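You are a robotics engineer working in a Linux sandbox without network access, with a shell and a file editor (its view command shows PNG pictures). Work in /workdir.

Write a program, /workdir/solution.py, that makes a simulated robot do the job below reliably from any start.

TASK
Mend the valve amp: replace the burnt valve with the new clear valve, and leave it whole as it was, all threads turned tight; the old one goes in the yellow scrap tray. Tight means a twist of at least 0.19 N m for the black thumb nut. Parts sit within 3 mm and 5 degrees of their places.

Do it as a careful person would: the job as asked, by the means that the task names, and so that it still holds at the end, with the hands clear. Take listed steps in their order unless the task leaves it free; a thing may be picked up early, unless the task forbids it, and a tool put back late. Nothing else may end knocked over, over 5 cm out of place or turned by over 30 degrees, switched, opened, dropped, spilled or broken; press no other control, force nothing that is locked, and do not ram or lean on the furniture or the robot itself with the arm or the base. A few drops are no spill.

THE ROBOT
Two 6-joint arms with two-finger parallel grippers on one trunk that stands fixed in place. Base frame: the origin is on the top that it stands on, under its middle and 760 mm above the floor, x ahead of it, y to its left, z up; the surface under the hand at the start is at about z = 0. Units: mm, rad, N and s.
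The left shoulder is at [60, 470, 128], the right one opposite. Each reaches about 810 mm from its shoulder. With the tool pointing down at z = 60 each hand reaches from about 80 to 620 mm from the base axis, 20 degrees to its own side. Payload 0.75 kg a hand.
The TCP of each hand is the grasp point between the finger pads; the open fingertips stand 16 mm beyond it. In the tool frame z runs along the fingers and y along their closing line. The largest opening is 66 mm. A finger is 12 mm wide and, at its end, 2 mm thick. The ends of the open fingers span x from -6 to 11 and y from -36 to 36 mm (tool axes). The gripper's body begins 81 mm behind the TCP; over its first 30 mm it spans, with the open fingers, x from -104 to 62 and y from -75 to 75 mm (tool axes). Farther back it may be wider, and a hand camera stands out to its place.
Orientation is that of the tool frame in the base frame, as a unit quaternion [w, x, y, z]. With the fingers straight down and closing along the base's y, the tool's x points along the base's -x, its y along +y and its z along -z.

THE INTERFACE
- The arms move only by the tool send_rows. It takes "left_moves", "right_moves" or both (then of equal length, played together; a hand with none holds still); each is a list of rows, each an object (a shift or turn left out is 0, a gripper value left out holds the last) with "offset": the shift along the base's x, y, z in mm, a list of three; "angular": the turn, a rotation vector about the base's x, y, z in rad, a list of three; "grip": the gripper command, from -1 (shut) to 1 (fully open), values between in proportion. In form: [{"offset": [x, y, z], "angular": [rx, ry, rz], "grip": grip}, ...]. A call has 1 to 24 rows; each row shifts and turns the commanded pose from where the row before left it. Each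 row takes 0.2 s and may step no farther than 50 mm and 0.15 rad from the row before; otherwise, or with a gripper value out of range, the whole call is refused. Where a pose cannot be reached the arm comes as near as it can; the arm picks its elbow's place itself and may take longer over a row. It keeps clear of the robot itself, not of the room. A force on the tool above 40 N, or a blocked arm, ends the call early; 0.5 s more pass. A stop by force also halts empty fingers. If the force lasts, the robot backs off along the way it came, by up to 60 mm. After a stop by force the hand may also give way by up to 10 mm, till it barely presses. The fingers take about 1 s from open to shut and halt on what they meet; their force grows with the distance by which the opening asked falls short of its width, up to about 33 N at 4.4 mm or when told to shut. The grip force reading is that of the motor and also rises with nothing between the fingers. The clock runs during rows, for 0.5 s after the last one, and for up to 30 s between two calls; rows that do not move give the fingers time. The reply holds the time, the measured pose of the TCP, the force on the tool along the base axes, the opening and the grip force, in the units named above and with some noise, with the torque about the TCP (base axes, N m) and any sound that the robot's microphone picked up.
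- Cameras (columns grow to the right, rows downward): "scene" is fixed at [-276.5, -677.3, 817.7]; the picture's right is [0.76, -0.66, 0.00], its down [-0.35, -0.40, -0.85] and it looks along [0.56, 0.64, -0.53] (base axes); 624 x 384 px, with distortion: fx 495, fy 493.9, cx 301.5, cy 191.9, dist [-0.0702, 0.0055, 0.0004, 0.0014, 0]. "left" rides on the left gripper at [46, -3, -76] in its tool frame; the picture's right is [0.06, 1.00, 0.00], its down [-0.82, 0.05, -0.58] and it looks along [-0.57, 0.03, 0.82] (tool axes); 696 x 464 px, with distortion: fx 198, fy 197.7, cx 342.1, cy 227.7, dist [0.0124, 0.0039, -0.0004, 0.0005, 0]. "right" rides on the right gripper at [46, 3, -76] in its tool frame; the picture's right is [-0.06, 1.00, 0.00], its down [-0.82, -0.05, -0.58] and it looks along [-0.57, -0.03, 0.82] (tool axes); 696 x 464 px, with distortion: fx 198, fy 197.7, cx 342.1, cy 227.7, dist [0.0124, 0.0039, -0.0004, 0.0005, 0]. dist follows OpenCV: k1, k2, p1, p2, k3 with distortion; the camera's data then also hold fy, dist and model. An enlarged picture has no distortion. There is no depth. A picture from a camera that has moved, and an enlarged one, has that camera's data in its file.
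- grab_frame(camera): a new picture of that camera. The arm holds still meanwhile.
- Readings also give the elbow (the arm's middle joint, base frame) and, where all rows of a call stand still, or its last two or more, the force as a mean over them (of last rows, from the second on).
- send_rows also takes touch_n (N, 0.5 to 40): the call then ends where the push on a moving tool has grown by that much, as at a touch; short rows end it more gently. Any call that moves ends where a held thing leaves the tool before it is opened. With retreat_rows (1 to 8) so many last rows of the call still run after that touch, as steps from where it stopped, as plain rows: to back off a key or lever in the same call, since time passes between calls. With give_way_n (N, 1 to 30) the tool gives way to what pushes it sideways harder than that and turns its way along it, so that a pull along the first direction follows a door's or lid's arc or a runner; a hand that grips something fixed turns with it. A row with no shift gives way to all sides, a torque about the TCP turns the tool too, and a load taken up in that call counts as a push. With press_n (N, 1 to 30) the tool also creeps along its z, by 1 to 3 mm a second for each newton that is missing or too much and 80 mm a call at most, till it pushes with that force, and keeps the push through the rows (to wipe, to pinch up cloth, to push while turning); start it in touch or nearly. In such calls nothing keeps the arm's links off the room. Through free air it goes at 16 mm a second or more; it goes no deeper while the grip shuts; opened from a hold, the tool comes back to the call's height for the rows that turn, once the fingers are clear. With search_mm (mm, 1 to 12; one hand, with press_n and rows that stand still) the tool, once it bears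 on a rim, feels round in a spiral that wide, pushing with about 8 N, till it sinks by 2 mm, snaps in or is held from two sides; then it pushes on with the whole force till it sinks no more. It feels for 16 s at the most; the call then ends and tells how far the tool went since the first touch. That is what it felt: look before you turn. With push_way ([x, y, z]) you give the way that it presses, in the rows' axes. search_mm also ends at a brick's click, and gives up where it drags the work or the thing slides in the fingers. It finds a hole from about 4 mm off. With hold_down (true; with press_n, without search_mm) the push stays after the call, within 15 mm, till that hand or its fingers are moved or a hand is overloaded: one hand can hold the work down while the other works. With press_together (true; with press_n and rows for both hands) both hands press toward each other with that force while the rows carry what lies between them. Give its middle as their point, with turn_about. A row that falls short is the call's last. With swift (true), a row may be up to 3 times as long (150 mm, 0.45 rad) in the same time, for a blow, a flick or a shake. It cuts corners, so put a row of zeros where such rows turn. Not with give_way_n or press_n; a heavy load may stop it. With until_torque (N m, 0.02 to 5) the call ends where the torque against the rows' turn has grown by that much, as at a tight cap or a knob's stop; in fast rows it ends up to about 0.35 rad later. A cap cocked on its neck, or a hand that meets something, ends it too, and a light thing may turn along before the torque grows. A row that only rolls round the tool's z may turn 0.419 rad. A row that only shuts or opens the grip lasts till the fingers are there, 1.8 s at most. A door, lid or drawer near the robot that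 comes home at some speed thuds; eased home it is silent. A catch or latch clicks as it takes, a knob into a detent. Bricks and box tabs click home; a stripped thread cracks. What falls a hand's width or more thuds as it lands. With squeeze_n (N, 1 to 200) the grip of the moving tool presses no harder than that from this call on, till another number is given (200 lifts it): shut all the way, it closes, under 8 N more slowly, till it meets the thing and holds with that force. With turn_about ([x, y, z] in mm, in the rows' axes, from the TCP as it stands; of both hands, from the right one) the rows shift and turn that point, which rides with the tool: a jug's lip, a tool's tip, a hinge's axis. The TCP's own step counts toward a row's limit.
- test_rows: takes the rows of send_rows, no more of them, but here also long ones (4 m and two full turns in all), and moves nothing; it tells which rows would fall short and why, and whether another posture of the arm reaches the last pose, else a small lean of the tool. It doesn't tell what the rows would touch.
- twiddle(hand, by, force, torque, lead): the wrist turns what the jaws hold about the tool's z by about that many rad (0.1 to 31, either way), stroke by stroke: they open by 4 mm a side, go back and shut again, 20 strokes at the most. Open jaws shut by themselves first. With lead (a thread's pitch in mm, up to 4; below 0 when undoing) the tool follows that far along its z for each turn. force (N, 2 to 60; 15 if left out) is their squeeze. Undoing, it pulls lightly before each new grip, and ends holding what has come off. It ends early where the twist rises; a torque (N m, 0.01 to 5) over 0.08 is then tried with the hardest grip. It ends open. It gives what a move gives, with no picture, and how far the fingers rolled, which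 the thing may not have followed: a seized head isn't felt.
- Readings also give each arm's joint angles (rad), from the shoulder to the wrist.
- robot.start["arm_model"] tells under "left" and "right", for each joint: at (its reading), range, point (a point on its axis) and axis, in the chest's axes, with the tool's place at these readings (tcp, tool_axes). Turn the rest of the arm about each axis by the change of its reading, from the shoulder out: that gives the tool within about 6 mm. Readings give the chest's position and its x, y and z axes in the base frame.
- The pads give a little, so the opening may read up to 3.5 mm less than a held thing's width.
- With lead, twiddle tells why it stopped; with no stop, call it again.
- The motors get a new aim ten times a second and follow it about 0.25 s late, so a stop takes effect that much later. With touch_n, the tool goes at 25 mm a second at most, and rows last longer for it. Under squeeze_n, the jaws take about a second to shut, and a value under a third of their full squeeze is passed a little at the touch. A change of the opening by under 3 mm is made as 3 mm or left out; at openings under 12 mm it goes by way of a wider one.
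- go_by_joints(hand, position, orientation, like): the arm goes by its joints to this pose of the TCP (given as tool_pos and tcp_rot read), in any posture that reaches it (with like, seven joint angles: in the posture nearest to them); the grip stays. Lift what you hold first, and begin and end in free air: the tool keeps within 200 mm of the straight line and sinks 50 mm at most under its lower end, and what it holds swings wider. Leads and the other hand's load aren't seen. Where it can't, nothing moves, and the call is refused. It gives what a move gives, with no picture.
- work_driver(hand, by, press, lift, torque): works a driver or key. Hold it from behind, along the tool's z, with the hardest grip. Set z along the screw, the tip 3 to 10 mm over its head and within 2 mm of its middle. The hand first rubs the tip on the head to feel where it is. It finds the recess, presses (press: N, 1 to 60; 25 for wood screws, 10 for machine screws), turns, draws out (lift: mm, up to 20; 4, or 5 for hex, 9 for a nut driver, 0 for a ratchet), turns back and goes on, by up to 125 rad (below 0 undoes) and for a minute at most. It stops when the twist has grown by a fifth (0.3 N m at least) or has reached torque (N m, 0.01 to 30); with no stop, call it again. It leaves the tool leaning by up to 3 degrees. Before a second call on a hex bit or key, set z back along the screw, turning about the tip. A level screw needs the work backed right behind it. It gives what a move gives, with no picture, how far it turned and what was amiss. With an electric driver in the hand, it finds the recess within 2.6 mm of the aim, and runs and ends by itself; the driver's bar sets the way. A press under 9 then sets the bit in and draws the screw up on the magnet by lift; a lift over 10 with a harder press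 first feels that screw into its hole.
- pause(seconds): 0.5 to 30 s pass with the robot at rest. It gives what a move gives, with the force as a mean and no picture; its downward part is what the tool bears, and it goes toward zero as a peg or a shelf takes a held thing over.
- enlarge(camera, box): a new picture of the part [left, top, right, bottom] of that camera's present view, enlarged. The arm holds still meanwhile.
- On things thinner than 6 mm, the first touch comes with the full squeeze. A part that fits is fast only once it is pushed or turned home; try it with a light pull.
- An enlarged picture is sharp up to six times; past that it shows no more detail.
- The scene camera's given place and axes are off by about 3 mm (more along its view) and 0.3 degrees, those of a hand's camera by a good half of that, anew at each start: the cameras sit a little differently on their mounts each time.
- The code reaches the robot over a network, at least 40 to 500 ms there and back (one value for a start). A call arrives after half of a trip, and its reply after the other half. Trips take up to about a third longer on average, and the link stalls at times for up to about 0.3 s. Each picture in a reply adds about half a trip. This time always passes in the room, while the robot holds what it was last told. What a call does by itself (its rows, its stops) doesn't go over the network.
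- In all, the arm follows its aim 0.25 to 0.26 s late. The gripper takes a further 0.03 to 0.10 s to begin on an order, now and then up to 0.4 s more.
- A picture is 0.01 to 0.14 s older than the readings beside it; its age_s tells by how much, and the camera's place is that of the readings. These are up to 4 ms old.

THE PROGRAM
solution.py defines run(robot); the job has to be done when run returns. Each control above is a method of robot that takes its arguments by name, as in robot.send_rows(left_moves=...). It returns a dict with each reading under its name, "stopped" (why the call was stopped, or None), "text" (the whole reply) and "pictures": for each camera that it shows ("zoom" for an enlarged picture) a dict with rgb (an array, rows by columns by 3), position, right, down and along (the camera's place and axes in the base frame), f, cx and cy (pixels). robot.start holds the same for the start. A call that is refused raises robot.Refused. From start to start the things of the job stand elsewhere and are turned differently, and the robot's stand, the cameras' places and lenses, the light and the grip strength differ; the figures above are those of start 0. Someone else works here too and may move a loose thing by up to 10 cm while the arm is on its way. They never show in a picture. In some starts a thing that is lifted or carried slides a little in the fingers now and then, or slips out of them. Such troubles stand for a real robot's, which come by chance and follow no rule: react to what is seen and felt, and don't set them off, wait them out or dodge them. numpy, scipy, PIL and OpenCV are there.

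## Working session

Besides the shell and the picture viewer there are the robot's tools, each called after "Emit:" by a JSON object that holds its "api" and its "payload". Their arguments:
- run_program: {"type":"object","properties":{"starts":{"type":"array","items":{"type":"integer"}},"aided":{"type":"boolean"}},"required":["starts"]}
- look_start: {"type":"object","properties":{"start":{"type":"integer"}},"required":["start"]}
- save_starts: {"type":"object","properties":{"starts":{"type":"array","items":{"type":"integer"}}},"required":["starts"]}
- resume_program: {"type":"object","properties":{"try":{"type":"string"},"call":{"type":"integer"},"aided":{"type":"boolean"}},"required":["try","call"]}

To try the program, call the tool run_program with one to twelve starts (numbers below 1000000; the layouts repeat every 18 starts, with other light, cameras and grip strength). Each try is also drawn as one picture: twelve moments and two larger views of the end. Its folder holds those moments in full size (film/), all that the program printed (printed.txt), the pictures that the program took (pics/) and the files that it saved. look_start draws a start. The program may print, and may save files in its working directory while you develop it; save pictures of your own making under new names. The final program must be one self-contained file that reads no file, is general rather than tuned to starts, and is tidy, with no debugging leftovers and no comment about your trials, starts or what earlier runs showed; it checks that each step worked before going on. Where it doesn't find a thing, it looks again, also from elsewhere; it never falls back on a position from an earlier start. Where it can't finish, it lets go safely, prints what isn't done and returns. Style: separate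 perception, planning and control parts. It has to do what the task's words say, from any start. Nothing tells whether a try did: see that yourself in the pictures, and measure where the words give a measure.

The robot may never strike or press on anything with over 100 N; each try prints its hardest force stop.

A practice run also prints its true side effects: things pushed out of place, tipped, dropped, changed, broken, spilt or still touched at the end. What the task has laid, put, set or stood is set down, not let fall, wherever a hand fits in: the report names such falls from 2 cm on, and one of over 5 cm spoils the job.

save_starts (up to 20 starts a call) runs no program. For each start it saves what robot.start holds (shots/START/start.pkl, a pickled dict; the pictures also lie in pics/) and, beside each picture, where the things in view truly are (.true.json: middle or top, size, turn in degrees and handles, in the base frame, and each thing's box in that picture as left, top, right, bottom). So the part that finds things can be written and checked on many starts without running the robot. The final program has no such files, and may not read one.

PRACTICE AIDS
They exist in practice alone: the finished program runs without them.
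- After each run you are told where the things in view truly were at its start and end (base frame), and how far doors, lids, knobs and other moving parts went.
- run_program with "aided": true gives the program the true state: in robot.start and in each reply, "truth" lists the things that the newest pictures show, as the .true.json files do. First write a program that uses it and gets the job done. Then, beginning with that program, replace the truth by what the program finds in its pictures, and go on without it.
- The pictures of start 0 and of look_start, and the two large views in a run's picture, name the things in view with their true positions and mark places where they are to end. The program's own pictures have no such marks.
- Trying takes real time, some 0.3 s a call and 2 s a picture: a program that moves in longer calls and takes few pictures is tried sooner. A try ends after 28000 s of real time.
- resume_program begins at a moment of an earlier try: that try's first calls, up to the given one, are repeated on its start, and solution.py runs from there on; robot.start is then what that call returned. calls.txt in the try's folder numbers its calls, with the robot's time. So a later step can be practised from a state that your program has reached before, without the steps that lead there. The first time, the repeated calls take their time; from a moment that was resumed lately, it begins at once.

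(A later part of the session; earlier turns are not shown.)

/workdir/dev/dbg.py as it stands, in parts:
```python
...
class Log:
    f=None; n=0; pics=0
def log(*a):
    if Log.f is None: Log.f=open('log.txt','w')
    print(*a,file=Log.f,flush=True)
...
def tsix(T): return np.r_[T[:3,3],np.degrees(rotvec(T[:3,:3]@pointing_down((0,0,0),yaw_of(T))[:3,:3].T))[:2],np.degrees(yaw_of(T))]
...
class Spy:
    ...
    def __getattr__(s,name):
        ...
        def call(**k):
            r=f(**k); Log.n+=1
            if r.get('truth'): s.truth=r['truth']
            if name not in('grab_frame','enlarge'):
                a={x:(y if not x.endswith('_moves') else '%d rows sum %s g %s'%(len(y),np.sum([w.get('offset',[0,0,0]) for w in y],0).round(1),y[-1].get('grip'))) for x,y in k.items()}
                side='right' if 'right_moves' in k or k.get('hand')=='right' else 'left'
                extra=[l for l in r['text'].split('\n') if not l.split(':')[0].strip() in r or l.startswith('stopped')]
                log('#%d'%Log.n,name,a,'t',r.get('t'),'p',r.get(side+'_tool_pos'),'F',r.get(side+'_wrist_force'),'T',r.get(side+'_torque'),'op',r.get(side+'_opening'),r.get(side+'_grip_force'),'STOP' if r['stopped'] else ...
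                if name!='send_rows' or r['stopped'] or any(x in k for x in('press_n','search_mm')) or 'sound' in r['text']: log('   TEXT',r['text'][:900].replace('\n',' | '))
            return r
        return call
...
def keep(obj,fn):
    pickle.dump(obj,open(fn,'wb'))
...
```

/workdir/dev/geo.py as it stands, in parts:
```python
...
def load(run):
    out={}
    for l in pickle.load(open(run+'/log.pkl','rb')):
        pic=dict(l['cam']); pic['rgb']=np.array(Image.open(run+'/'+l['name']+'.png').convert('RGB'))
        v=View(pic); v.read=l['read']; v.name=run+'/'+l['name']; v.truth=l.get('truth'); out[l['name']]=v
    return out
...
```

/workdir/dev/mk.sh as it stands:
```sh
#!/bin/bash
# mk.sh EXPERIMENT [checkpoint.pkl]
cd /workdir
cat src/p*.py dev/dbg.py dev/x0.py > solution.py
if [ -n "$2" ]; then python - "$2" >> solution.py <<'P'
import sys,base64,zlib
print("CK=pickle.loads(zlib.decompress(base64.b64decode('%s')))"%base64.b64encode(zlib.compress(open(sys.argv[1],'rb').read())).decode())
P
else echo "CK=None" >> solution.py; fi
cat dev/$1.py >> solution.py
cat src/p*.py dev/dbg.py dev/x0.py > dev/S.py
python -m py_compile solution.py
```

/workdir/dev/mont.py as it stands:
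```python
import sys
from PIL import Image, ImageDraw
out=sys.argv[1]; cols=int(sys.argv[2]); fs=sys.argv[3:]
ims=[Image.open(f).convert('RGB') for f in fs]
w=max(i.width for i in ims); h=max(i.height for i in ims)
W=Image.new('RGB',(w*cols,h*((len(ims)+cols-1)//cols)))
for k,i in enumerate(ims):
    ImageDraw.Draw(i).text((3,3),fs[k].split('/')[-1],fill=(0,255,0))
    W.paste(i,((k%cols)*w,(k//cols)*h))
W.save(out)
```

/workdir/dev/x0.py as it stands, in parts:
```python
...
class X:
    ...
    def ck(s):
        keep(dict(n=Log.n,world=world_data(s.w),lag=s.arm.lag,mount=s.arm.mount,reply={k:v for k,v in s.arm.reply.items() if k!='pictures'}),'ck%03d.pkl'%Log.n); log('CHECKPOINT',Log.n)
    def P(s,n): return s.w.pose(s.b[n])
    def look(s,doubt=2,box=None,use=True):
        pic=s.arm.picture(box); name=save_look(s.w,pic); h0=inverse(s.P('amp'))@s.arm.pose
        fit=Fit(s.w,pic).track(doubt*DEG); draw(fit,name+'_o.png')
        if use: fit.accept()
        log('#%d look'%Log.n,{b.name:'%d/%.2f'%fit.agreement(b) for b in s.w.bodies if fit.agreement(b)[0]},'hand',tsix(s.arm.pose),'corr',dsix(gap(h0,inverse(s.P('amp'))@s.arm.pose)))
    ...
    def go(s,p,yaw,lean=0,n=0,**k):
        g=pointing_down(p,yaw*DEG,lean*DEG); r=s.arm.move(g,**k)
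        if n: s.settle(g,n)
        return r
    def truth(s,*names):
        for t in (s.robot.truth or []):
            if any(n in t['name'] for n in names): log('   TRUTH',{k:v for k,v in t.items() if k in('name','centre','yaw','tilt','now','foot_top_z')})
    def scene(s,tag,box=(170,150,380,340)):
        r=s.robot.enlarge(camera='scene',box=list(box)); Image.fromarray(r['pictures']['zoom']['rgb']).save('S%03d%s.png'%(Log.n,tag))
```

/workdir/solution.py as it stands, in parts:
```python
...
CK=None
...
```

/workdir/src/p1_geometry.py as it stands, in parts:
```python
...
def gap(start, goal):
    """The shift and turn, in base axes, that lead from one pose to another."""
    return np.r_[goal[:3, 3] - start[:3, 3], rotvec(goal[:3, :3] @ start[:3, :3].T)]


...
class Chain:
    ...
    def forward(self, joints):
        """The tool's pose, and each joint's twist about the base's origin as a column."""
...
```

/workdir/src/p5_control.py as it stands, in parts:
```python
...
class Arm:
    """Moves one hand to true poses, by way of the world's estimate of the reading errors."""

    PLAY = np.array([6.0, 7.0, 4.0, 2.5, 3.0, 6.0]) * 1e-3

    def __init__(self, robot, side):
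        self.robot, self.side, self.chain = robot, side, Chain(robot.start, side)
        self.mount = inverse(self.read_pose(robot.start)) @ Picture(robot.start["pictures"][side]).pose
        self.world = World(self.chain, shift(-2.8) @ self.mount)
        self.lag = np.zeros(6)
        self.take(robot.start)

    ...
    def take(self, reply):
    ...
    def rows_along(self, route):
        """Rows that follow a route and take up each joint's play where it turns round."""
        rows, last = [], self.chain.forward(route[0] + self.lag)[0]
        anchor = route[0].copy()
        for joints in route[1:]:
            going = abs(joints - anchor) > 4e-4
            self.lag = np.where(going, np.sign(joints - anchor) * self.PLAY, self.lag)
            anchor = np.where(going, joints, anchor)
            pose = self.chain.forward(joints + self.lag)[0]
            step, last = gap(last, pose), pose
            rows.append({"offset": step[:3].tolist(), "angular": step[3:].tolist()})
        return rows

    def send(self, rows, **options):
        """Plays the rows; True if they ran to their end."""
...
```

Emit:
{"api": "run_program", "payload": {"starts": [0], "aided": true}}

```text
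start 0: the program ran to its end; ended at 73 s after 33 calls; force stops 0; side effects: none; picture: runs/009_start0/film.png
truly, at the start (base frame, mm): red valve amp middle [258.0, 150.0, 88.0], turned -90.0 degrees; steel valve guard middle [240.0, 150.0, 146.0], turned -90.0 degrees; clear valve middle [240.0, 186.0, 103.0], turned -90.0 degrees; clear valve middle [220.0, -35.0, 54.0], turned -90.0 degrees; black thumb nut middle [240.0, 242.0, 158.0], turned -90.0 degrees; black thumb nut middle [240.0, 58.0, 158.0], turned -90.0 degrees; burnt valve middle [240.0, 114.0, 103.0], turned -90.0 degrees; amp scrap top [309.0, -82.0, 15.0], turned -90.0 degrees; music box lid middle [268.0, -630.0, 80.0], turned to -0.0 degrees (shut 0.0, open 100.0); coffee mill crank middle [490.0, -383.0, 101.0], turned to 0.0 degrees (shut 0.0, open 360.0); valve amp leaflet middle [464.0, 356.0, 133.0], turned -90.0 degrees; coffee bean jar middle [470.0, -470.0, 50.0], turned -90.0 degrees; music box crank middle [280.0, -657.0, 40.0], turned to 0.0 degrees (shut 0.0, open 360.0); music box middle [270.0, -630.0, 38.0], turned -90.0 degrees; coffee pot middle [270.0, -263.0, 45.0], turned 90.0 degrees; tea glass middle [450.0, -620.0, 43.0], turned 90.0 degrees
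truly, at the end (base frame, mm): red valve amp middle [258.0, 150.0, 88.0], turned -90.0 degrees; steel valve guard middle [240.0, 150.0, 146.0], turned -90.0 degrees; clear valve middle [240.0, 186.0, 103.0], turned -90.0 degrees; clear valve middle [220.0, -35.0, 54.0], turned -90.0 degrees; black thumb nut middle [240.0, 242.0, 159.0], turned -98.0 degrees; black thumb nut middle [240.0, 58.0, 158.0], turned -90.0 degrees; burnt valve middle [240.0, 114.0, 103.0], turned -90.0 degrees; amp scrap top [309.0, -82.0, 15.0], turned -90.0 degrees; repair work board middle [265.0, 150.0, 13.0], turned -90.0 degrees; valve amp leaflet middle [464.0, 356.0, 133.0], turned -90.0 degrees; music box lid middle [268.0, -630.0, 80.0], turned to -0.0 degrees (shut 0.0, open 100.0); coffee mill crank middle [490.0, -383.0, 101.0], turned to 0.0 degrees (shut 0.0, open 360.0); coffee bean jar middle [470.0, -470.0, 50.0], turned -90.0 degrees; music box crank middle [280.0, -657.0, 40.0], turned to 0.0 degrees (shut 0.0, open 360.0); music box middle [270.0, -630.0, 38.0], turned -90.0 degrees; coffee pot middle [270.0, -263.0, 45.0], turned 90.0 degrees
truly, parts that move: music box lid turns from 0 (shut) to 100 (open) degrees: -0 at the start, -0 to -0 on the way, -0 at the end; coffee mill crank turns from 0 (shut) to 360 (open) degrees: 0 at the start, 0 to 0 on the way, 0 at the end; music box crank turns from 0 (shut) to 360 (open) degrees: 0 at the start, 0 to 0 on the way, 0 at the end; soda stand head slides from 0 (shut) to 150 (open) mm: 0 at the start, 0 to 0 on the way, 0 at the end; soda siphon stand gas button slides from 0 (shut) to 6 (open) mm: -0 at the start, -0 to -0 on the way, -0 at the end
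```

```bash
cd /workdir; cat runs/009_start0/log.txt | cut -c1-900; ls runs/009_start0
```

```text
#1 send_rows {'left_moves': '7 rows sum [ -19.2 -174.9  -63.5] g None'} t 2.1 p [247.4, 149.3, 285.1] F [-1.7, 3.1, -3.7] T [0.05, 0.0, 0.0] op 66.1 0.1   {"left joints allow a turn about the tool's z of": [3.84, -2.094]}
#2 look {'board': '82/1.00', 'amp': '59/0.97', 'guard': '218/0.95', 'nut0': '12/0.75', 'nut1': '12/1.00', 'tray': '12/0.50'} hand [251.25 147.28 284.31   2.16  -3.2  -10.25] corr [ 2.48 -3.03 -0.63  1.59 -3.13 -0.31]
#3 look {'board': '82/1.00', 'amp': '59/0.93', 'guard': '218/0.84', 'nut0': '12/0.58', 'nut1': '12/1.00', 'tray': '14/0.64'} hand [251.23 146.86 284.17   2.16  -3.23 -10.27] corr [ 0.03 -0.13 -0.05  0.06  0.    0.01]
#4 send_rows {'left_moves': '11 rows sum [-10.1   7.1 -20.6] g None'} t 6.4 p [238.9, 151.2, 264.5] F [3.1, -5.8, 2.7] T [0.08, 0.02, -0.03] op 66.1 0.1   {"left joints allow a turn about the tool's z of": [2.618, -3.316]}
#5 look {'board': '51/1.00', 'amp': '49/0.98', 'guard': '218/0.99', 'nut0': '11/1.00', 'nut1': '6/1.00', 'tray': '27/0.33'} hand [242.49 150.76 262.46  -0.05   1.52 -79.78] corr [ 0.02  1.03 -0.07 -0.11 -0.15  0.1 ]
#6 send_rows {'left_moves': '4 rows sum [ -3.   91.1 -51.9] g None'} t 8.7 p [237.3, 242.6, 215.1] F [2.2, -3.1, 1.6] T [0.06, -0.02, 0.03] op 66.1 0.0   {"left joints allow a turn about the tool's z of": [2.618, -3.491]}
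   err [-1.47 -0.82 -2.06 -0.05 -0.02  0.08]
#7 send_rows {'left_moves': '2 rows sum [-4.2 -2.9 -2.1] g None'} t 9.9 p [234.9, 242.9, 212.9] F [3.3, -2.7, 1.8] T [0.01, 0.02, -0.04] op 66.1 0.0   {"left joints allow a turn about the tool's z of": [2.618, -3.316]}
   err [ 0.9  -1.12  0.13 -0.03 -0.    0.03]
#8 send_rows {'left_moves': '2 rows sum [ 2.8 -3.4 -1.5] g None'} t 11.1 p [234.1, 242.1, 212.1] F [-0.4, 1.6, -0.1] T [0.04, 0.09, -0.05] op 66.1 0.1   {"left joints allow a turn about the tool's z of": [2.618, -3.316]}
   err [ 1.69 -0.28  0.9  -0.03  0.17 -0.04]
#9 send_rows {'left_moves': '2 rows sum [3.  2.1 1. ] g None'} t 12.3 p [234.7, 244.1, 210.9] F [-2.6, 1.9, -3.1] T [-0.01, -0.08, 0.06] op 66.1 0.0   {"left joints allow a turn about the tool's z of": [2.618, -3.491]}
   err [ 1.09 -2.38  2.17 -0.4  -0.46 -0.05]
#10 look {'board': '71/0.93', 'amp': '91/0.91', 'guard': '273/0.97', 'nut0': '10/0.80', 'nut1': '25/0.72', 'tray': '10/0.00'} hand [239.75 245.31 209.72   0.36   0.34 -75.03] corr [-0.16 -0.36 -0.02 -0.05  0.01  0.06]
#11 send_rows {'left_moves': '1 rows sum [ -1.3  -2.4 -24.2] g None'} t 13.9 p [237.1, 239.4, 193.9] F [0.6, 0.6, 1.2] T [-0.01, 0.07, -0.07] op 66.1 0.1   {"left joints allow a turn about the tool's z of": [2.618, -3.316]}
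   err [-0.97  2.81 -4.88  0.39  0.42 -0.35]
#12 send_rows {'left_moves': '2 rows sum [ 1.   4.3 -4.8] g None'} t 15.1 p [236.3, 241.6, 187.1] F [-0.1, -1.0, 1.8] T [0.06, 0.03, 0.04] op 66.1 0.1   {"left joints allow a turn about the tool's z of": [2.618, -3.491]}
   err [-0.14  0.5   1.98  0.25 -0.11  0.38]
#13 send_rows {'left_moves': '2 rows sum [-2.2 -0.9  8.3] g None'} t 16.3 p [235.0, 244.9, 187.6] F [0.7, 1.3, -2.5] T [-0.11, 0.01, -0.05] op 66.1 0.0   {"left joints allow a turn about the tool's z of": [2.618, -3.316]}
   err [ 1.06 -2.87  1.46 -0.51 -0.52 -0.32]
#14 send_rows {'left_moves': '2 rows sum [ 2.4 -4.4 -2.6] g None'} t 17.4 p [236.6, 241.7, 187.6] F [-1.8, 2.6, -1.4] T [0.0, 0.07, 0.02] op 66.1 0.0   {"left joints allow a turn about the tool's z of": [2.618, -3.491]}
   err [-0.49  0.47  1.38  0.05  0.36  0.13]
#15 send_rows {'left_moves': '2 rows sum [0.7 2.8 1.5] g None'} t 18.6 p [235.3, 243.0, 189.1] F [-1.6, 2.4, -2.3] T [-0.04, -0.07, 0.04] op 66.1 0.1   {"left joints allow a turn about the tool's z of": [2.618, -3.491]}
   err [ 0.77 -0.91 -0.06 -0.3  -0.25  0.34]
#16 look {'board': '67/0.94', 'amp': '97/0.92', 'guard': '312/0.98', 'nut0': '10/0.50', 'nut1': '28/0.93', 'tray': '6/0.00'} hand [240.1  244.32 187.56   0.31   0.21 -75.27] corr [ 0.19  0.1  -0.13  0.01 -0.03  0.04]
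#17 look {'board': '28/0.86', 'amp': '130/0.85', 'guard': '81/0.96', 'nut1': '90/0.71'} hand [240.12 244.48 187.56   0.35   0.28 -75.23] corr [-0.08  0.05  0.07  0.03  0.08  0.04]
#18 send_rows {'left_moves': '1 rows sum [0 0 0] g 0.21212121212121215'} t 21.3 p [235.1, 243.2, 189.6] F [-2.9, 1.2, -2.3] T [-0.05, -0.06, 0.04] op 39.9 0.0   {"left joints allow a turn about the tool's z of": [2.618, -3.491]}
#19 look {'board': '35/0.97', 'amp': '70/0.91', 'guard': '268/0.97', 'nut0': '10/0.50', 'nut1': '28/0.93', 'tray': '6/0.00'} hand [240.27 245.07 188.25   0.32   0.53 -75.36] corr [-0.09 -0.13 -0.07 -0.02 -0.03 -0.03]
#20 send_rows {'left_moves': '4 rows sum [ -2.   -1.8 -20.8] g None'} t 23.6 p [237.2, 239.3, 173.7] F [0.4, -0.3, 2.0] T [0.01, 0.04, -0.02] op 39.9 0.1   {"left joints allow a turn about the tool's z of": [2.618, -3.316]}
   err [-0.93  2.92 -2.59  0.62  0.46 -0.16]
#21 send_rows {'left_moves': '2 rows sum [ 1.   5.9 -2.5] g None'} t 24.8 p [236.7, 242.8, 170.3] F [-0.2, -1.1, 2.3] T [-0.01, -0.07, 0.05] op 39.9 0.1   {"left joints allow a turn about the tool's z of": [2.618, -3.491]}
   err [-0.48 -0.66  0.8  -0.    0.05 -0.14]
#22 send_rows {'left_moves': '2 rows sum [-2.6 -5.   3.2] g None'} t 25.9 p [233.8, 242.5, 169.8] F [-0.6, 1.4, -0.5] T [0.05, -0.01, 0.05] op 39.9 0.1   {"left joints allow a turn about the tool's z of": [2.618, -3.491]}
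   err [ 2.37 -0.37  1.31 -0.44 -0.32  0.17]
#23 send_rows {'left_moves': '2 rows sum [5.6 1.3 5.3] g None'} t 27.1 p [236.6, 243.3, 170.6] F [-1.0, -0.4, -1.6] T [0.02, 0.01, 0.09] op 39.9 0.1   {"left joints allow a turn about the tool's z of": [2.618, -3.491]}
   err [-0.38 -1.2   0.52  0.01 -0.12 -0.14]
#24 send_rows {'left_moves': '2 rows sum [-2.8 -2.2 -3.6] g None'} t 28.3 p [236.3, 242.9, 170.5] F [-0.1, 0.7, -1.4] T [0.04, 0.04, -0.08] op 39.9 0.0   {"left joints allow a turn about the tool's z of": [2.618, -3.316]}
   err [-0.1  -0.75  0.57 -0.09  0.12 -0.3 ]
#25 look {'board': '30/1.00', 'amp': '74/0.91', 'guard': '279/0.99', 'nut0': '11/0.64', 'nut1': '34/0.88', 'tray': '4/0.25'} hand [240.88 244.83 169.32  -0.    -0.16 -74.68] corr [ 0.12 -0.03 -0.2  -0.01 -0.03  0.1 ]
#26 look {'board': '16/0.81', 'amp': '108/0.77', 'guard': '149/0.91', 'nut1': '108/0.63'} hand [240.88 244.83 169.32  -0.    -0.16 -74.68] corr [0. 0. 0. 0. 0. 0.]
CHECKPOINT 26
#27 send_rows {'left_moves': '1 rows sum [0 0 0] g -1.0', 'squeeze_n': 15} t 31.7 p [235.3, 243.5, 170.6] F [-0.1, 1.4, -0.6] T [0.1, -0.03, -0.06] op 22.8 16.7   {"left joints allow a turn about the tool's z of": [2.618, -3.316]}
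#28 look {'board': '30/1.00', 'amp': '62/1.00', 'guard': '166/0.99', 'nut0': '1/1.00', 'nut1': '16/0.75', 'tray': '4/0.25'} hand [239.58 245.04 169.22   0.36  -0.28 -74.73] corr [ 0.16  0.24 -0.08  0.02 -0.03  0.  ]
#29 look {'board': '17/0.94', 'amp': '108/0.82', 'guard': '86/0.97', 'nut1': '48/0.52'} hand [239.58 245.04 169.22   0.36  -0.28 -74.73] corr [0. 0. 0. 0. 0. 0.]
   TRUTH {'name': 'red valve amp', 'centre': [258.0, 150.0, 88.0], 'yaw': -90.0, 'tilt': 0, 'foot_top_z': [11.0, 164.0]}
   TRUTH {'name': 'black thumb nut', 'centre': [240.0, 242.0, 158.0], 'yaw': -90.0, 'tilt': 0, 'foot_top_z': [152.0, 164.0]}
   TRUTH {'name': 'black thumb nut', 'centre': [240.0, 58.0, 158.0], 'yaw': -90.0, 'tilt': 0, 'foot_top_z': [152.0, 164.0]}
   TRUTH {'name': 'amp scrap', 'yaw': -90.0}
   TRUTH {'name': 'valve amp leaflet', 'centre': [464.0, 356.0, 133.0], 'yaw': -90.0, 'tilt': 0, 'foot_top_z': [0.0, 265.0]}
#30 twiddle {'hand': 'left', 'by': -6.28, 'force': 25, 'torque': 0.6, 'lead': -1.0} t 71.3 p [236.3, 242.7, 170.8] F [0.0, 0.2, 0.1] T [-0.04, 0.0, -0.05] op 36.5 0.0   {'fingers rolled': -6.283, 'strokes': 4}
   TEXT t: 71.3 | left_tool_pos: [236.3, 242.7, 170.8] | left_tcp_rot: [-0.013, 0.607, 0.794, -0.025] | left_wrist_force: [0.0, 0.2, 0.1] | left_mean force: [0.45, 0.26, -0.5] | left_torque: [-0.04, 0.0, -0.05] | left_opening: 36.5 | left_grip_force: 0.0 | left_joint angles: [0.873, -0.204, 0.0, 1.99, 0.056, 1.374, -0.445] | left_elbow: [58.1, 471.8, 434.2] | right_tool_pos: [299.7, -469.9, 323.5] | right_tcp_rot: [-0.009, 0.003, 1.0, 0.001] | right_wrist_force: [-0.3, -0.6, -1.2] | right_mean force: [-0.53, -0.04, -0.57] | right_torque: [-0.06, -0.09, -0.03] | right_opening: 66.1 | right_grip_force: 0.2 | right_joint angles: [0.0, -0.333, 0.0, 1.592, 0.002, 1.904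, 0.003] | right_elbow: [18.0, -470.0, 431.2] | chest position: [0.2, -0.0, 128.0] | chest axes: [[1.0, 0.0, 0.0], [0.0, 1.0, 0.0], [0.0, 0.0, 1.0]] | fingers rolled: -6.283 | strokes: 4
#31 look {'board': '30/1.00', 'amp': '72/0.90', 'guard': '275/0.99', 'nut0': '11/0.64', 'nut1': '34/0.74', 'tray': '4/0.00'} hand [240.66 244.39 169.19   0.64   0.16 -76.49] corr [0. 0. 0. 0. 0. 0.]
#32 look {'board': '16/1.00', 'amp': '109/0.87', 'guard': '141/0.99', 'nut1': '108/0.56'} hand [240.66 244.39 169.19   0.64   0.16 -76.49] corr [0. 0. 0. 0. 0. 0.]
   TRUTH {'name': 'red valve amp', 'centre': [258.0, 150.0, 88.0], 'yaw': -90.0, 'tilt': 0, 'foot_top_z': [11.0, 164.0]}
   TRUTH {'name': 'black thumb nut', 'centre': [240.0, 242.0, 159.0], 'yaw': -98.0, 'tilt': 0, 'foot_top_z': [153.0, 165.0]}
   TRUTH {'name': 'black thumb nut', 'centre': [240.0, 58.0, 158.0], 'yaw': -90.0, 'tilt': 0, 'foot_top_z': [152.0, 164.0]}
   TRUTH {'name': 'amp scrap', 'yaw': -90.0}
   TRUTH {'name': 'valve amp leaflet', 'centre': [464.0, 356.0, 133.0], 'yaw': -90.0, 'tilt': 0, 'foot_top_z': [0.0, 265.0]}
[240.66 244.39 169.19   0.64   0.16 -76.49]
CHECKPOINT 33
L002.pkl
L002.png
L002_o.png
L003.pkl
L003.png
L003_o.png
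L005.pkl
L005.png
L005_o.png
L010.pkl
L010.png
L010_o.png
L016.pkl
L016.png
L016_o.png
L017.pkl
L017.png
L017_o.png
L019.pkl
L019.png
L019_o.png
L025.pkl
L025.png
L025_o.png
L026.pkl
L026.png
L026_o.png
L028.pkl
L028.png
L028_o.png
L029.pkl
L029.png
L029_o.png
L031.pkl
L031.png
L031_o.png
L032.pkl
L032.png
L032_o.png
S033.png
calls.txt
ck026.pkl
ck033.pkl
film
film.png
log.txt
pics
printed.txt
solution.py
```

```bash
cd /workdir; python dev/mont.py v/m.png 2 runs/009_start0/{L019_o,L026,L028_o,L029,L032,S033}.png
```

```text
(no output)
```

View /workdir/v/m.png

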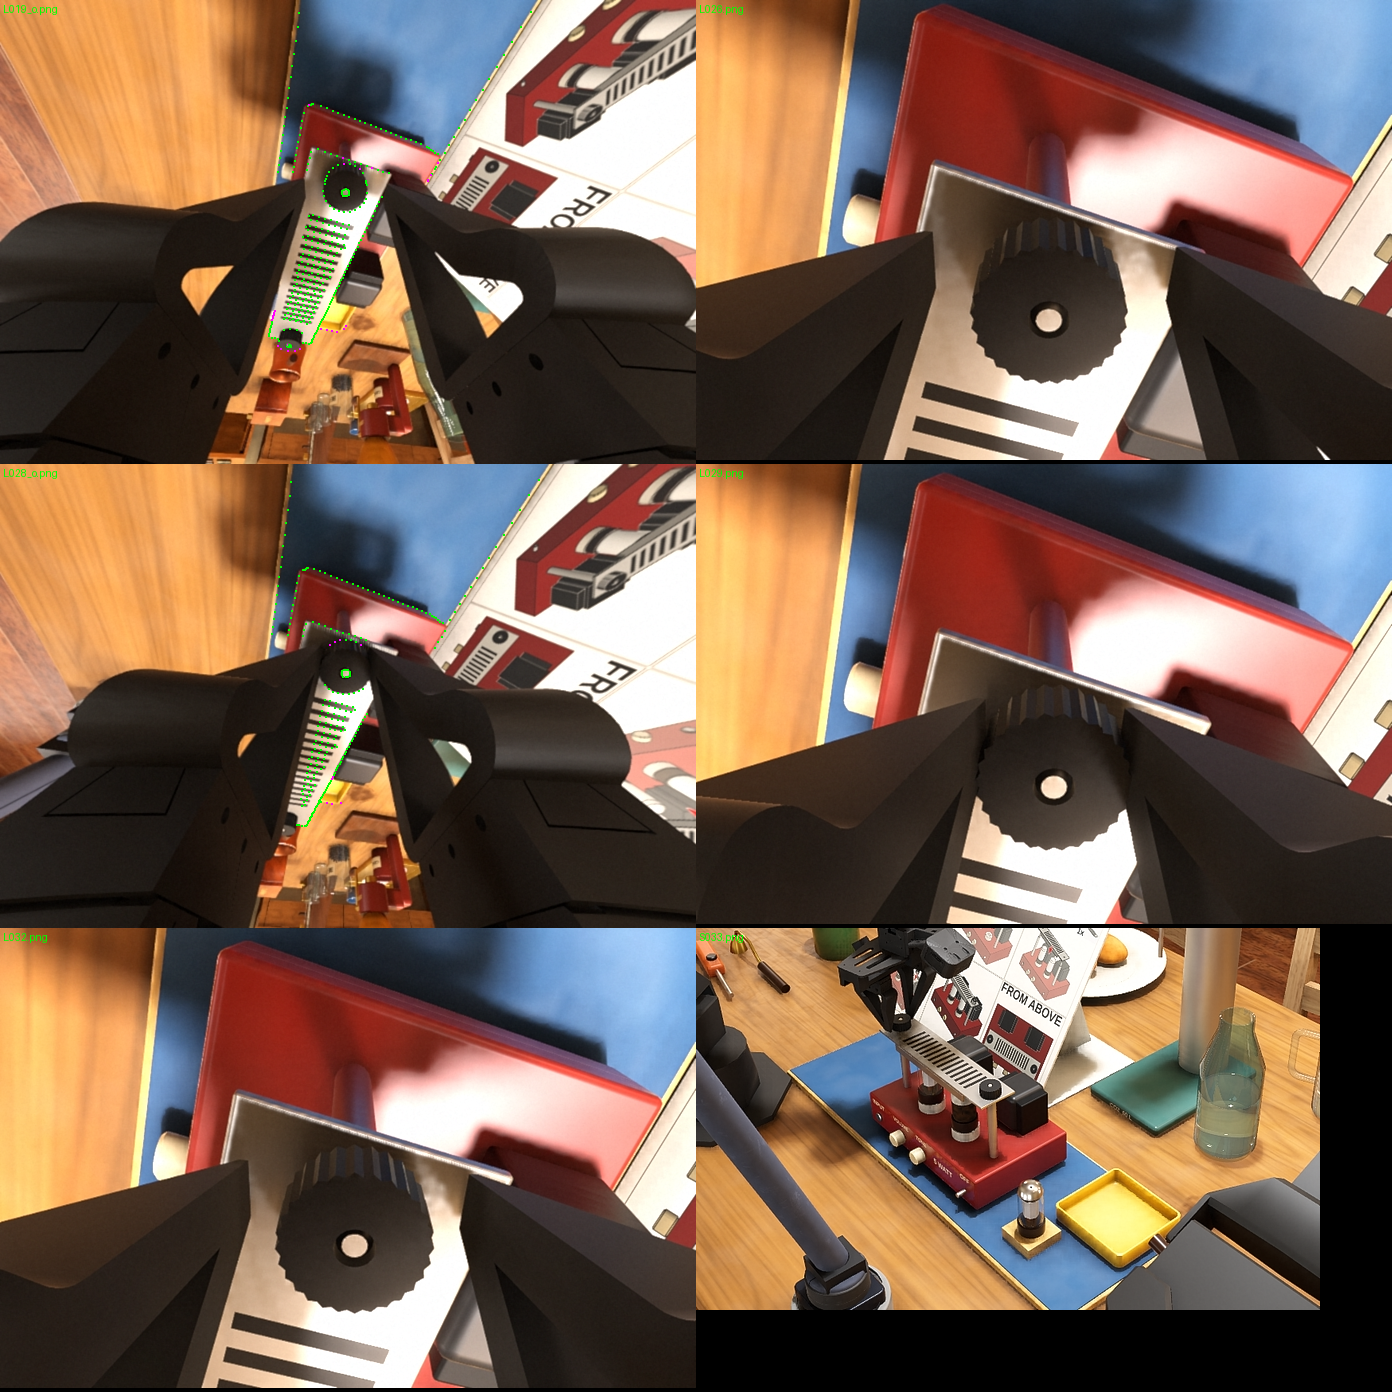

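```bash
cd /workdir; python - <<'E'
p='dev/dbg.py'; s=open(p).read()
s=s.replace("""            if r.get('truth')""","""            Log.calls.append((name,k,{x:y for x,y in r.items() if x not in('pictures','text','truth')}))
            if r.get('truth')""").replace("f=None; n=0; pics=0","f=None; n=0; pics=0; calls=[]")
s=s.replace("""not x.startswith(('left_','right_'))""","""not x.startswith(('left_','right_','left joints','right joints'))""")
s=s.replace("""log('   TEXT',r['text'][:900].replace('\\n',' | '))""","""log('   TEXT',[l for l in r['text'].split('\\n') if not l.startswith(('left_','right_','chest','t:','left joints','right joints')) or 'left_mean' in l])""")
open(p,'w').write(s)
E
cat > dev/x2.py <<'E'
def run(robot):
    x=X(robot); a=x.arm; rng=np.random.default_rng(1)
    x.go((240,150,215),-75)
    c=a.chain; q0=a.world.joints.copy(); cur=np.zeros(6)
    def to(path):
        nonlocal cur
        rows=[]
        for d in path:
            s=gap(c.forward(q0+cur)[0],c.forward(q0+d)[0]); cur=np.array(d); rows.append({'offset':s[:3].tolist(),'angular':s[3:].tolist()})
        a.send(rows); D.append(('m',cur.copy(),a.world.joints-q0,a.reply['t'],np.r_[a.force,a.torque]))
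    def wait(t):
        a.take(x.robot.pause(seconds=t)); D.append(('p',cur.copy(),a.world.joints-q0,a.reply['t'],np.r_[a.force,a.torque]))
    D=[]; sg=np.array([1,1,-1,1,1,1.])
    for way,n in((1,12),(-1,20),(1,20)):
        for i in range(n):
            to([cur+way*.002*sg])
        wait(1); wait(3)
    for i in range(24):
        d=rng.uniform(-.02,.02,6); n=int(rng.choice([1,4])); to([cur+(d-cur)*(k+1)/n for k in range(n)]); wait(1)
    keep((q0,D,c.__dict__),'id.pkl')
E
dev/mk.sh x2
```

```text
(no output)
```

Emit:
{"api": "run_program", "payload": {"starts": [0,7], "aided": true}}

```text
start 0: the program ran to its end; ended at 145 s after 107 calls; force stops 0; side effects: none; picture: runs/010_start0/film.png
truly, at the start (base frame, mm): red valve amp middle [258.0, 150.0, 88.0], turned -90.0 degrees; steel valve guard middle [240.0, 150.0, 146.0], turned -90.0 degrees; clear valve middle [240.0, 186.0, 103.0], turned -90.0 degrees; clear valve middle [220.0, -35.0, 54.0], turned -90.0 degrees; black thumb nut middle [240.0, 242.0, 158.0], turned -90.0 degrees; black thumb nut middle [240.0, 58.0, 158.0], turned -90.0 degrees; burnt valve middle [240.0, 114.0, 103.0], turned -90.0 degrees; amp scrap top [309.0, -82.0, 15.0], turned -90.0 degrees; music box lid middle [268.0, -630.0, 80.0], turned to -0.0 degrees (shut 0.0, open 100.0); coffee mill crank middle [490.0, -383.0, 101.0], turned to 0.0 degrees (shut 0.0, open 360.0); valve amp leaflet middle [464.0, 356.0, 133.0], turned -90.0 degrees; coffee bean jar middle [470.0, -470.0, 50.0], turned -90.0 degrees; music box crank middle [280.0, -657.0, 40.0], turned to 0.0 degrees (shut 0.0, open 360.0); music box middle [270.0, -630.0, 38.0], turned -90.0 degrees; coffee pot middle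 [270.0, -263.0, 45.0], turned 90.0 degrees; tea glass middle [450.0, -620.0, 43.0], turned 90.0 degrees
truly, at the end (base frame, mm): red valve amp middle [258.0, 150.0, 88.0], turned -90.0 degrees; steel valve guard middle [240.0, 150.0, 146.0], turned -90.0 degrees; clear valve middle [240.0, 186.0, 103.0], turned -90.0 degrees; clear valve middle [220.0, -35.0, 54.0], turned -90.0 degrees; black thumb nut middle [240.0, 242.0, 158.0], turned -90.0 degrees; black thumb nut middle [240.0, 58.0, 158.0], turned -90.0 degrees; burnt valve middle [240.0, 114.0, 103.0], turned -90.0 degrees; amp scrap top [309.0, -82.0, 15.0], turned -90.0 degrees; repair work board middle [265.0, 150.0, 13.0], turned -90.0 degrees; music box lid middle [268.0, -630.0, 80.0], turned to -0.0 degrees (shut 0.0, open 100.0); yellow scrap tray middle [309.0, -82.0, 22.0], turned -90.0 degrees; coffee mill crank middle [490.0, -383.0, 101.0], turned to 0.0 degrees (shut 0.0, open 360.0); coffee bean jar middle [470.0, -470.0, 50.0], turned -90.0 degrees; valve amp leaflet middle [464.0, 356.0, 133.0], turned -90.0 degrees; music box crank middle [280.0, -657.0, 40.0], turned to 0.0 degrees (shut 0.0, open 360.0); music box middle [270.0, -630.0, 38.0], turned -90.0 degrees
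truly, parts that move: music box lid turns from 0 (shut) to 100 (open) degrees: -0 at the start, -0 to -0 on the way, -0 at the end; coffee mill crank turns from 0 (shut) to 360 (open) degrees: 0 at the start, 0 to 0 on the way, 0 at the end; music box crank turns from 0 (shut) to 360 (open) degrees: 0 at the start, 0 to 0 on the way, 0 at the end; soda stand head slides from 0 (shut) to 150 (open) mm: 0 at the start, 0 to 0 on the way, 0 at the end

start 7: the program ran to its end; ended at 138 s after 107 calls; force stops 0; side effects: none; picture: runs/010_start7/film.png
truly, at the start (base frame, mm): red valve amp middle [258.0, 150.0, 88.0], turned -90.0 degrees; steel valve guard middle [240.0, 150.0, 146.0], turned -90.0 degrees; clear valve middle [240.0, 186.0, 103.0], turned -90.0 degrees; clear valve middle [220.0, -35.0, 54.0], turned -90.0 degrees; black thumb nut middle [240.0, 242.0, 158.0], turned -90.0 degrees; black thumb nut middle [240.0, 58.0, 158.0], turned -90.0 degrees; burnt valve middle [240.0, 114.0, 103.0], turned -90.0 degrees; amp scrap top [309.0, -82.0, 15.0], turned -90.0 degrees; valve amp leaflet middle [464.0, 356.0, 133.0], turned -90.0 degrees; music box lid middle [268.0, -630.0, 80.0], turned to -0.0 degrees (shut 0.0, open 100.0); coffee mill crank middle [490.0, -383.0, 101.0], turned to 0.0 degrees (shut 0.0, open 360.0); coffee bean jar middle [470.0, -470.0, 50.0], turned -90.0 degrees; music box crank middle [280.0, -657.0, 40.0], turned to 0.0 degrees (shut 0.0, open 360.0); music box middle [270.0, -630.0, 38.0], turned -90.0 degrees; coffee pot middle [270.0, -263.0, 45.0], turned 90.0 degrees; soda stand head middle [530.0, 70.0, 385.0], slid to 0.0 (shut 0.0, open 150.0)
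truly, at the end (base frame, mm): red valve amp middle [258.0, 150.0, 88.0], turned -90.0 degrees; steel valve guard middle [240.0, 150.0, 146.0], turned -90.0 degrees; clear valve middle [240.0, 186.0, 103.0], turned -90.0 degrees; clear valve middle [220.0, -35.0, 54.0], turned -90.0 degrees; black thumb nut middle [240.0, 242.0, 158.0], turned -90.0 degrees; black thumb nut middle [240.0, 58.0, 158.0], turned -90.0 degrees; burnt valve middle [240.0, 114.0, 103.0], turned -90.0 degrees; amp scrap top [309.0, -82.0, 15.0], turned -90.0 degrees; repair work board middle [265.0, 150.0, 13.0], turned -90.0 degrees; music box lid middle [268.0, -630.0, 80.0], turned to -0.0 degrees (shut 0.0, open 100.0); yellow scrap tray middle [309.0, -82.0, 22.0], turned -90.0 degrees; coffee mill crank middle [490.0, -383.0, 101.0], turned to 0.0 degrees (shut 0.0, open 360.0); coffee bean jar middle [470.0, -470.0, 50.0], turned -90.0 degrees; valve amp leaflet middle [464.0, 356.0, 133.0], turned -90.0 degrees; music box crank middle [280.0, -657.0, 40.0], turned to 0.0 degrees (shut 0.0, open 360.0); music box middle [270.0, -630.0, 38.0], turned -90.0 degrees
truly, parts that move: music box lid turns from 0 (shut) to 100 (open) degrees: -0 at the start, -0 to -0 on the way, -0 at the end; coffee mill crank turns from 0 (shut) to 360 (open) degrees: 0 at the start, 0 to 0 on the way, 0 at the end; music box crank turns from 0 (shut) to 360 (open) degrees: 0 at the start, 0 to 0 on the way, 0 at the end; soda stand head slides from 0 (shut) to 150 (open) mm: 0 at the start, 0 to 0 on the way, 0 at the end
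```

```bash
cd /workdir/dev; cat > t5.py <<'E'
import pickle,numpy as np
import matplotlib; matplotlib.use('Agg'); import matplotlib.pyplot as P
f,A=P.subplots(6,2,figsize=(18,14))
for k,r in enumerate(('010_start0','010_start7')):
    q0,D,c=pickle.load(open(f'../runs/{r}/id.pkl','rb'))
    C=np.array([d[1] for d in D])*1e3; Q=np.array([d[2] for d in D])*1e3; p=np.array([d[0]=='p' for d in D])
    for j in range(6):
        A[j,k].plot(C[:,j],'k.-',lw=.5); A[j,k].plot(Q[:,j],'b.-',lw=.7); A[j,k].plot(np.flatnonzero(p),Q[p,j],'r.'); A[j,k].plot(C[:,j]-Q[:,j],'g-'); A[j,k].grid()
P.tight_layout(); P.savefig('../v/m.png',dpi=85)
E
python t5.py
```

```text
Traceback (most recent call last):
  File "/workdir/dev/t5.py", line 2, in <module>
    import matplotlib; matplotlib.use('Agg'); import matplotlib.pyplot as P
    ^^^^^^^^^^^^^^^^^
ModuleNotFoundError: No module named 'matplotlib'
```

View /workdir/v/m.png

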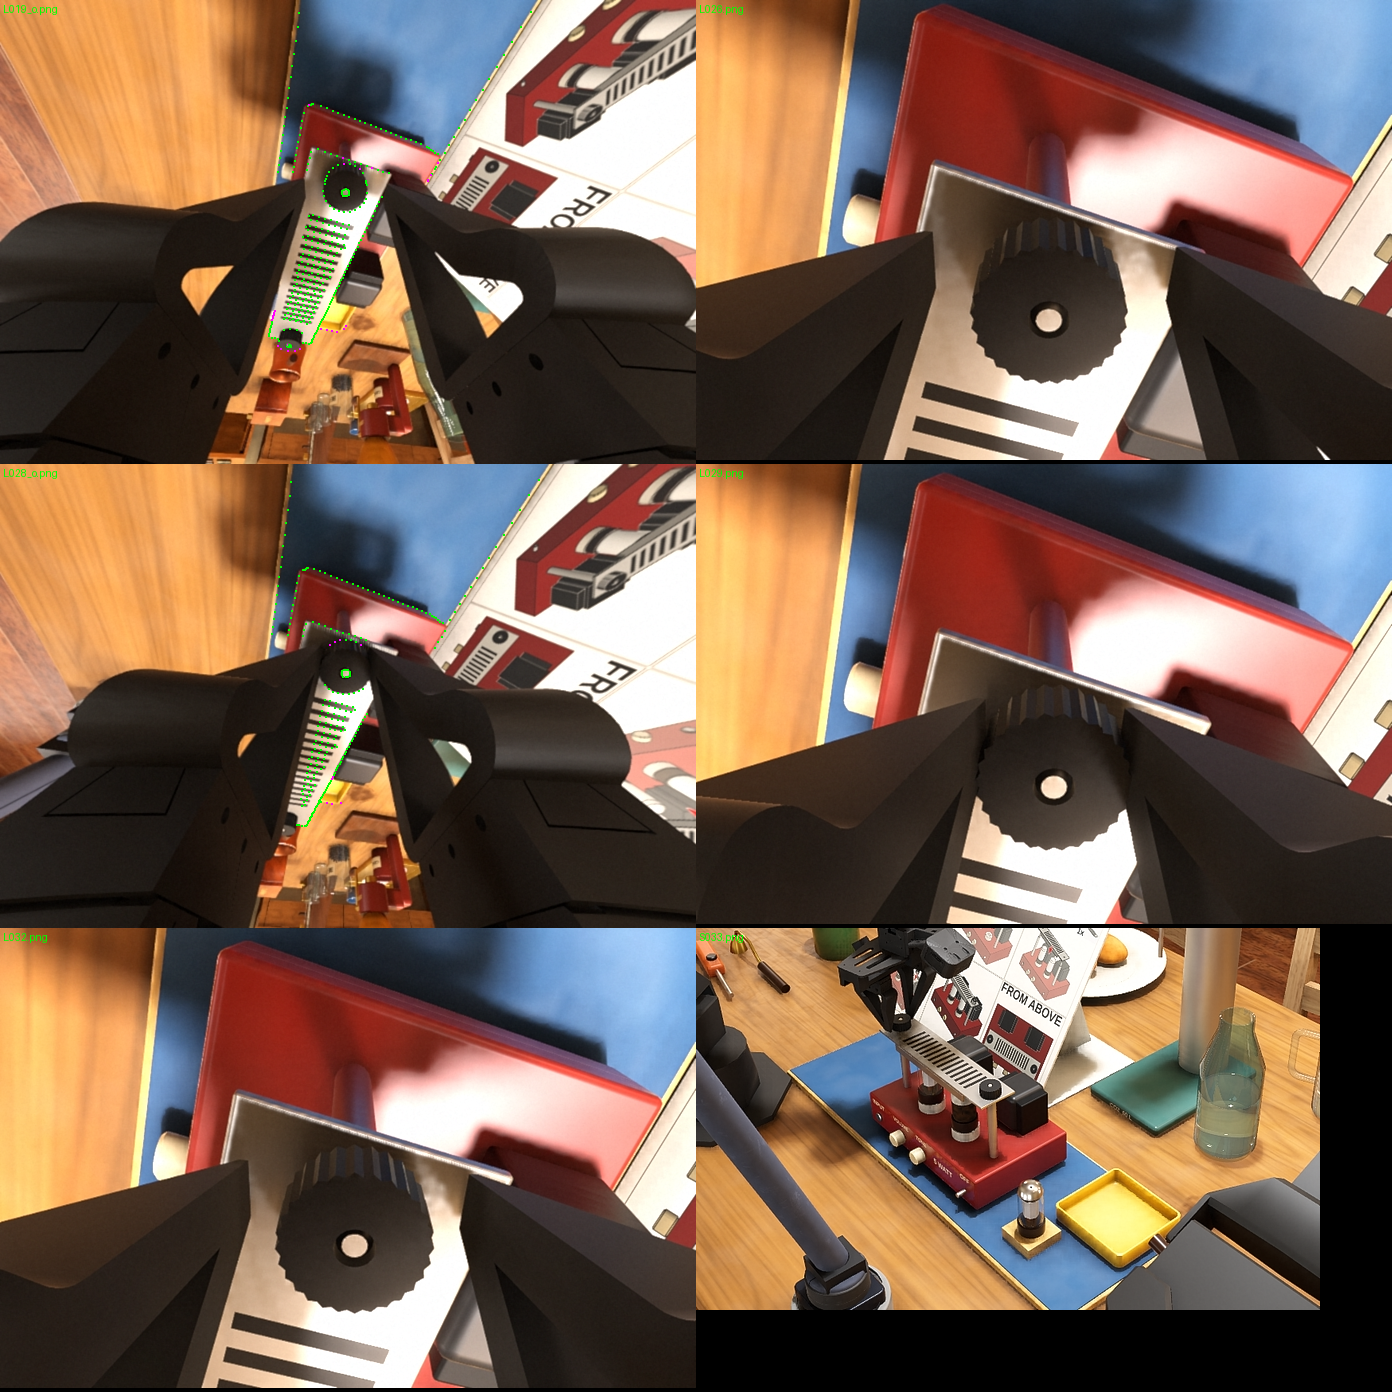

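```bash
cd /workdir/dev; cat > t5.py <<'E'
import pickle,numpy as np,cv2
W,H=700,170
im=np.full((H*6,W*2,3),255,np.uint8)
for k,r in enumerate(('010_start0','010_start7')):
    q0,D,c=pickle.load(open(f'../runs/{r}/id.pkl','rb'))
    C=np.array([d[1] for d in D])*1e3; Q=np.array([d[2] for d in D])*1e3; p=np.array([d[0]=='p' for d in D])
    for j in range(6):
        X=lambda i:int(k*W+10+i*6.4); Y=lambda v:int(j*H+H/2-v*3)
        for g in(-20,-10,0,10,20): cv2.line(im,(X(0),Y(g)),(X(106),Y(g)),(220,220,220))
        for S,col in((C[:,j],(0,0,0)),(Q[:,j],(255,0,0)),(C[:,j]-Q[:,j],(0,160,0))):
            cv2.polylines(im,[np.array([(X(i),Y(v)) for i,v in enumerate(S)])],False,col,1,cv2.LINE_AA)
        for i in np.flatnonzero(p): cv2.circle(im,(X(i),Y(Q[i,j])),2,(0,0,255),-1)
cv2.imwrite('../v/m.png',im)
E
python t5.py
```

```text
(no output)
```

View /workdir/v/m.png

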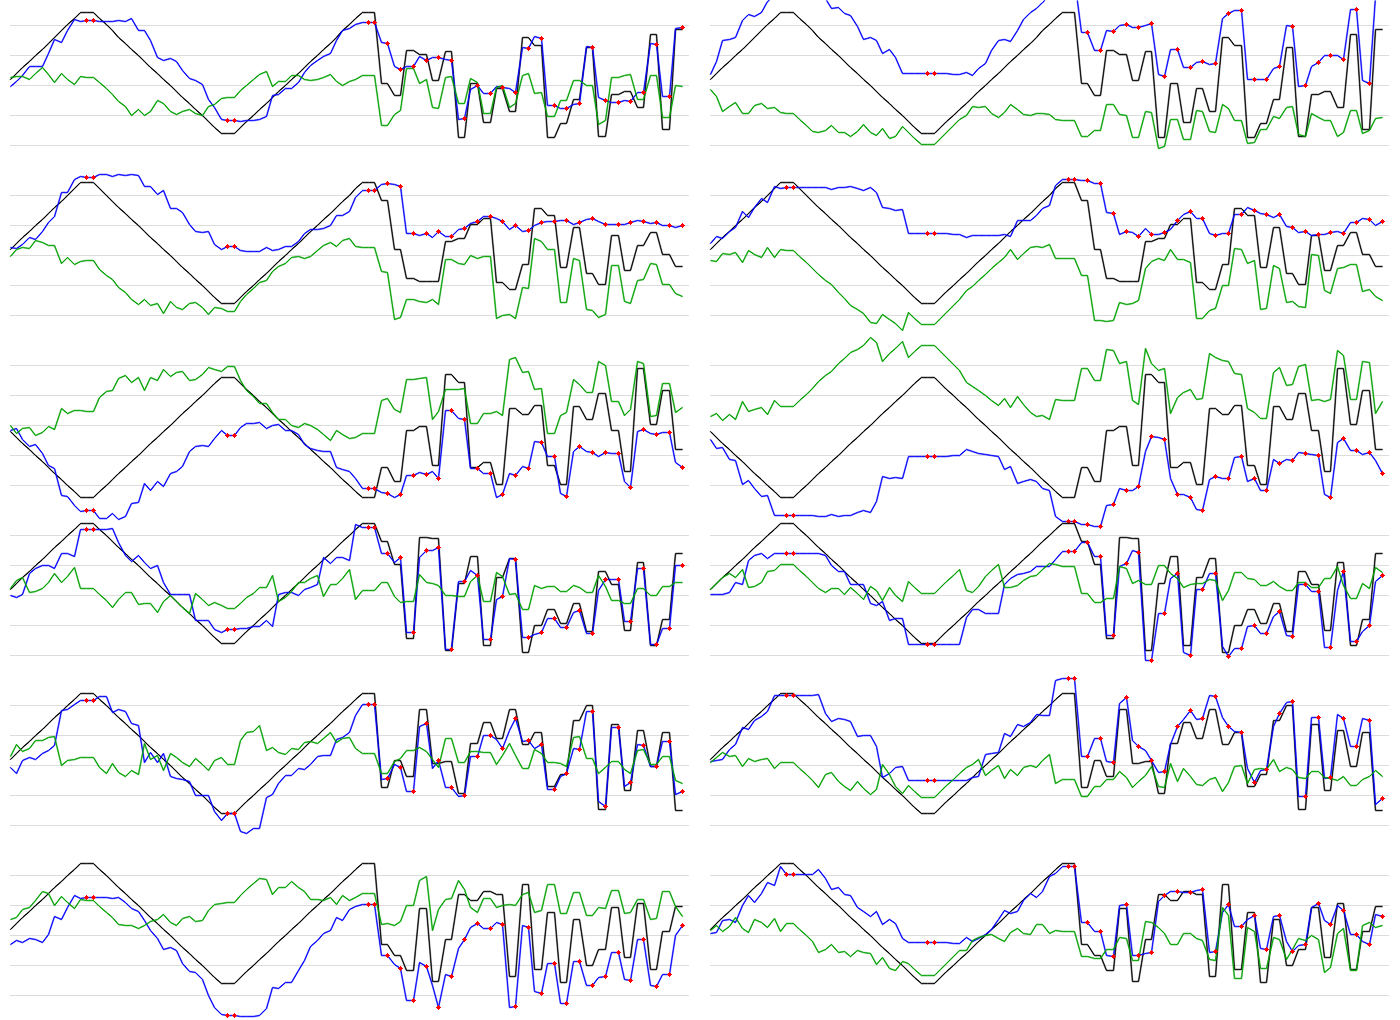

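```bash
cd /workdir; sed -i 's/PLAY = np.array(\[6.0, 7.0, 4.0, 2.5, 3.0, 6.0\])/PLAY = np.array([5.5, 10.0, 7.5, 2.0, 2.0, 5.0])/; s/anchor) > 4e-4/anchor) > 1e-3/' src/p5_control.py
cat > dev/x3.py <<'E'
def run(robot):
    x=X(robot,CK); a=x.arm
    for i in range(4):
        r=a.take(x.robot.twiddle(hand='left',by=-18.85,force=20,torque=.6,lead=-1.0)); x.look(1,use=False); x.look(.7,box=(226,100,458,255),use=False); x.truth('nut','red')
        log(tsix(a.pose)); x.ck()
        if a.opening<28: break
    x.scene('')
E
dev/mk.sh x3 runs/009_start0/ck033.pkl
```

```text
(no output)
```

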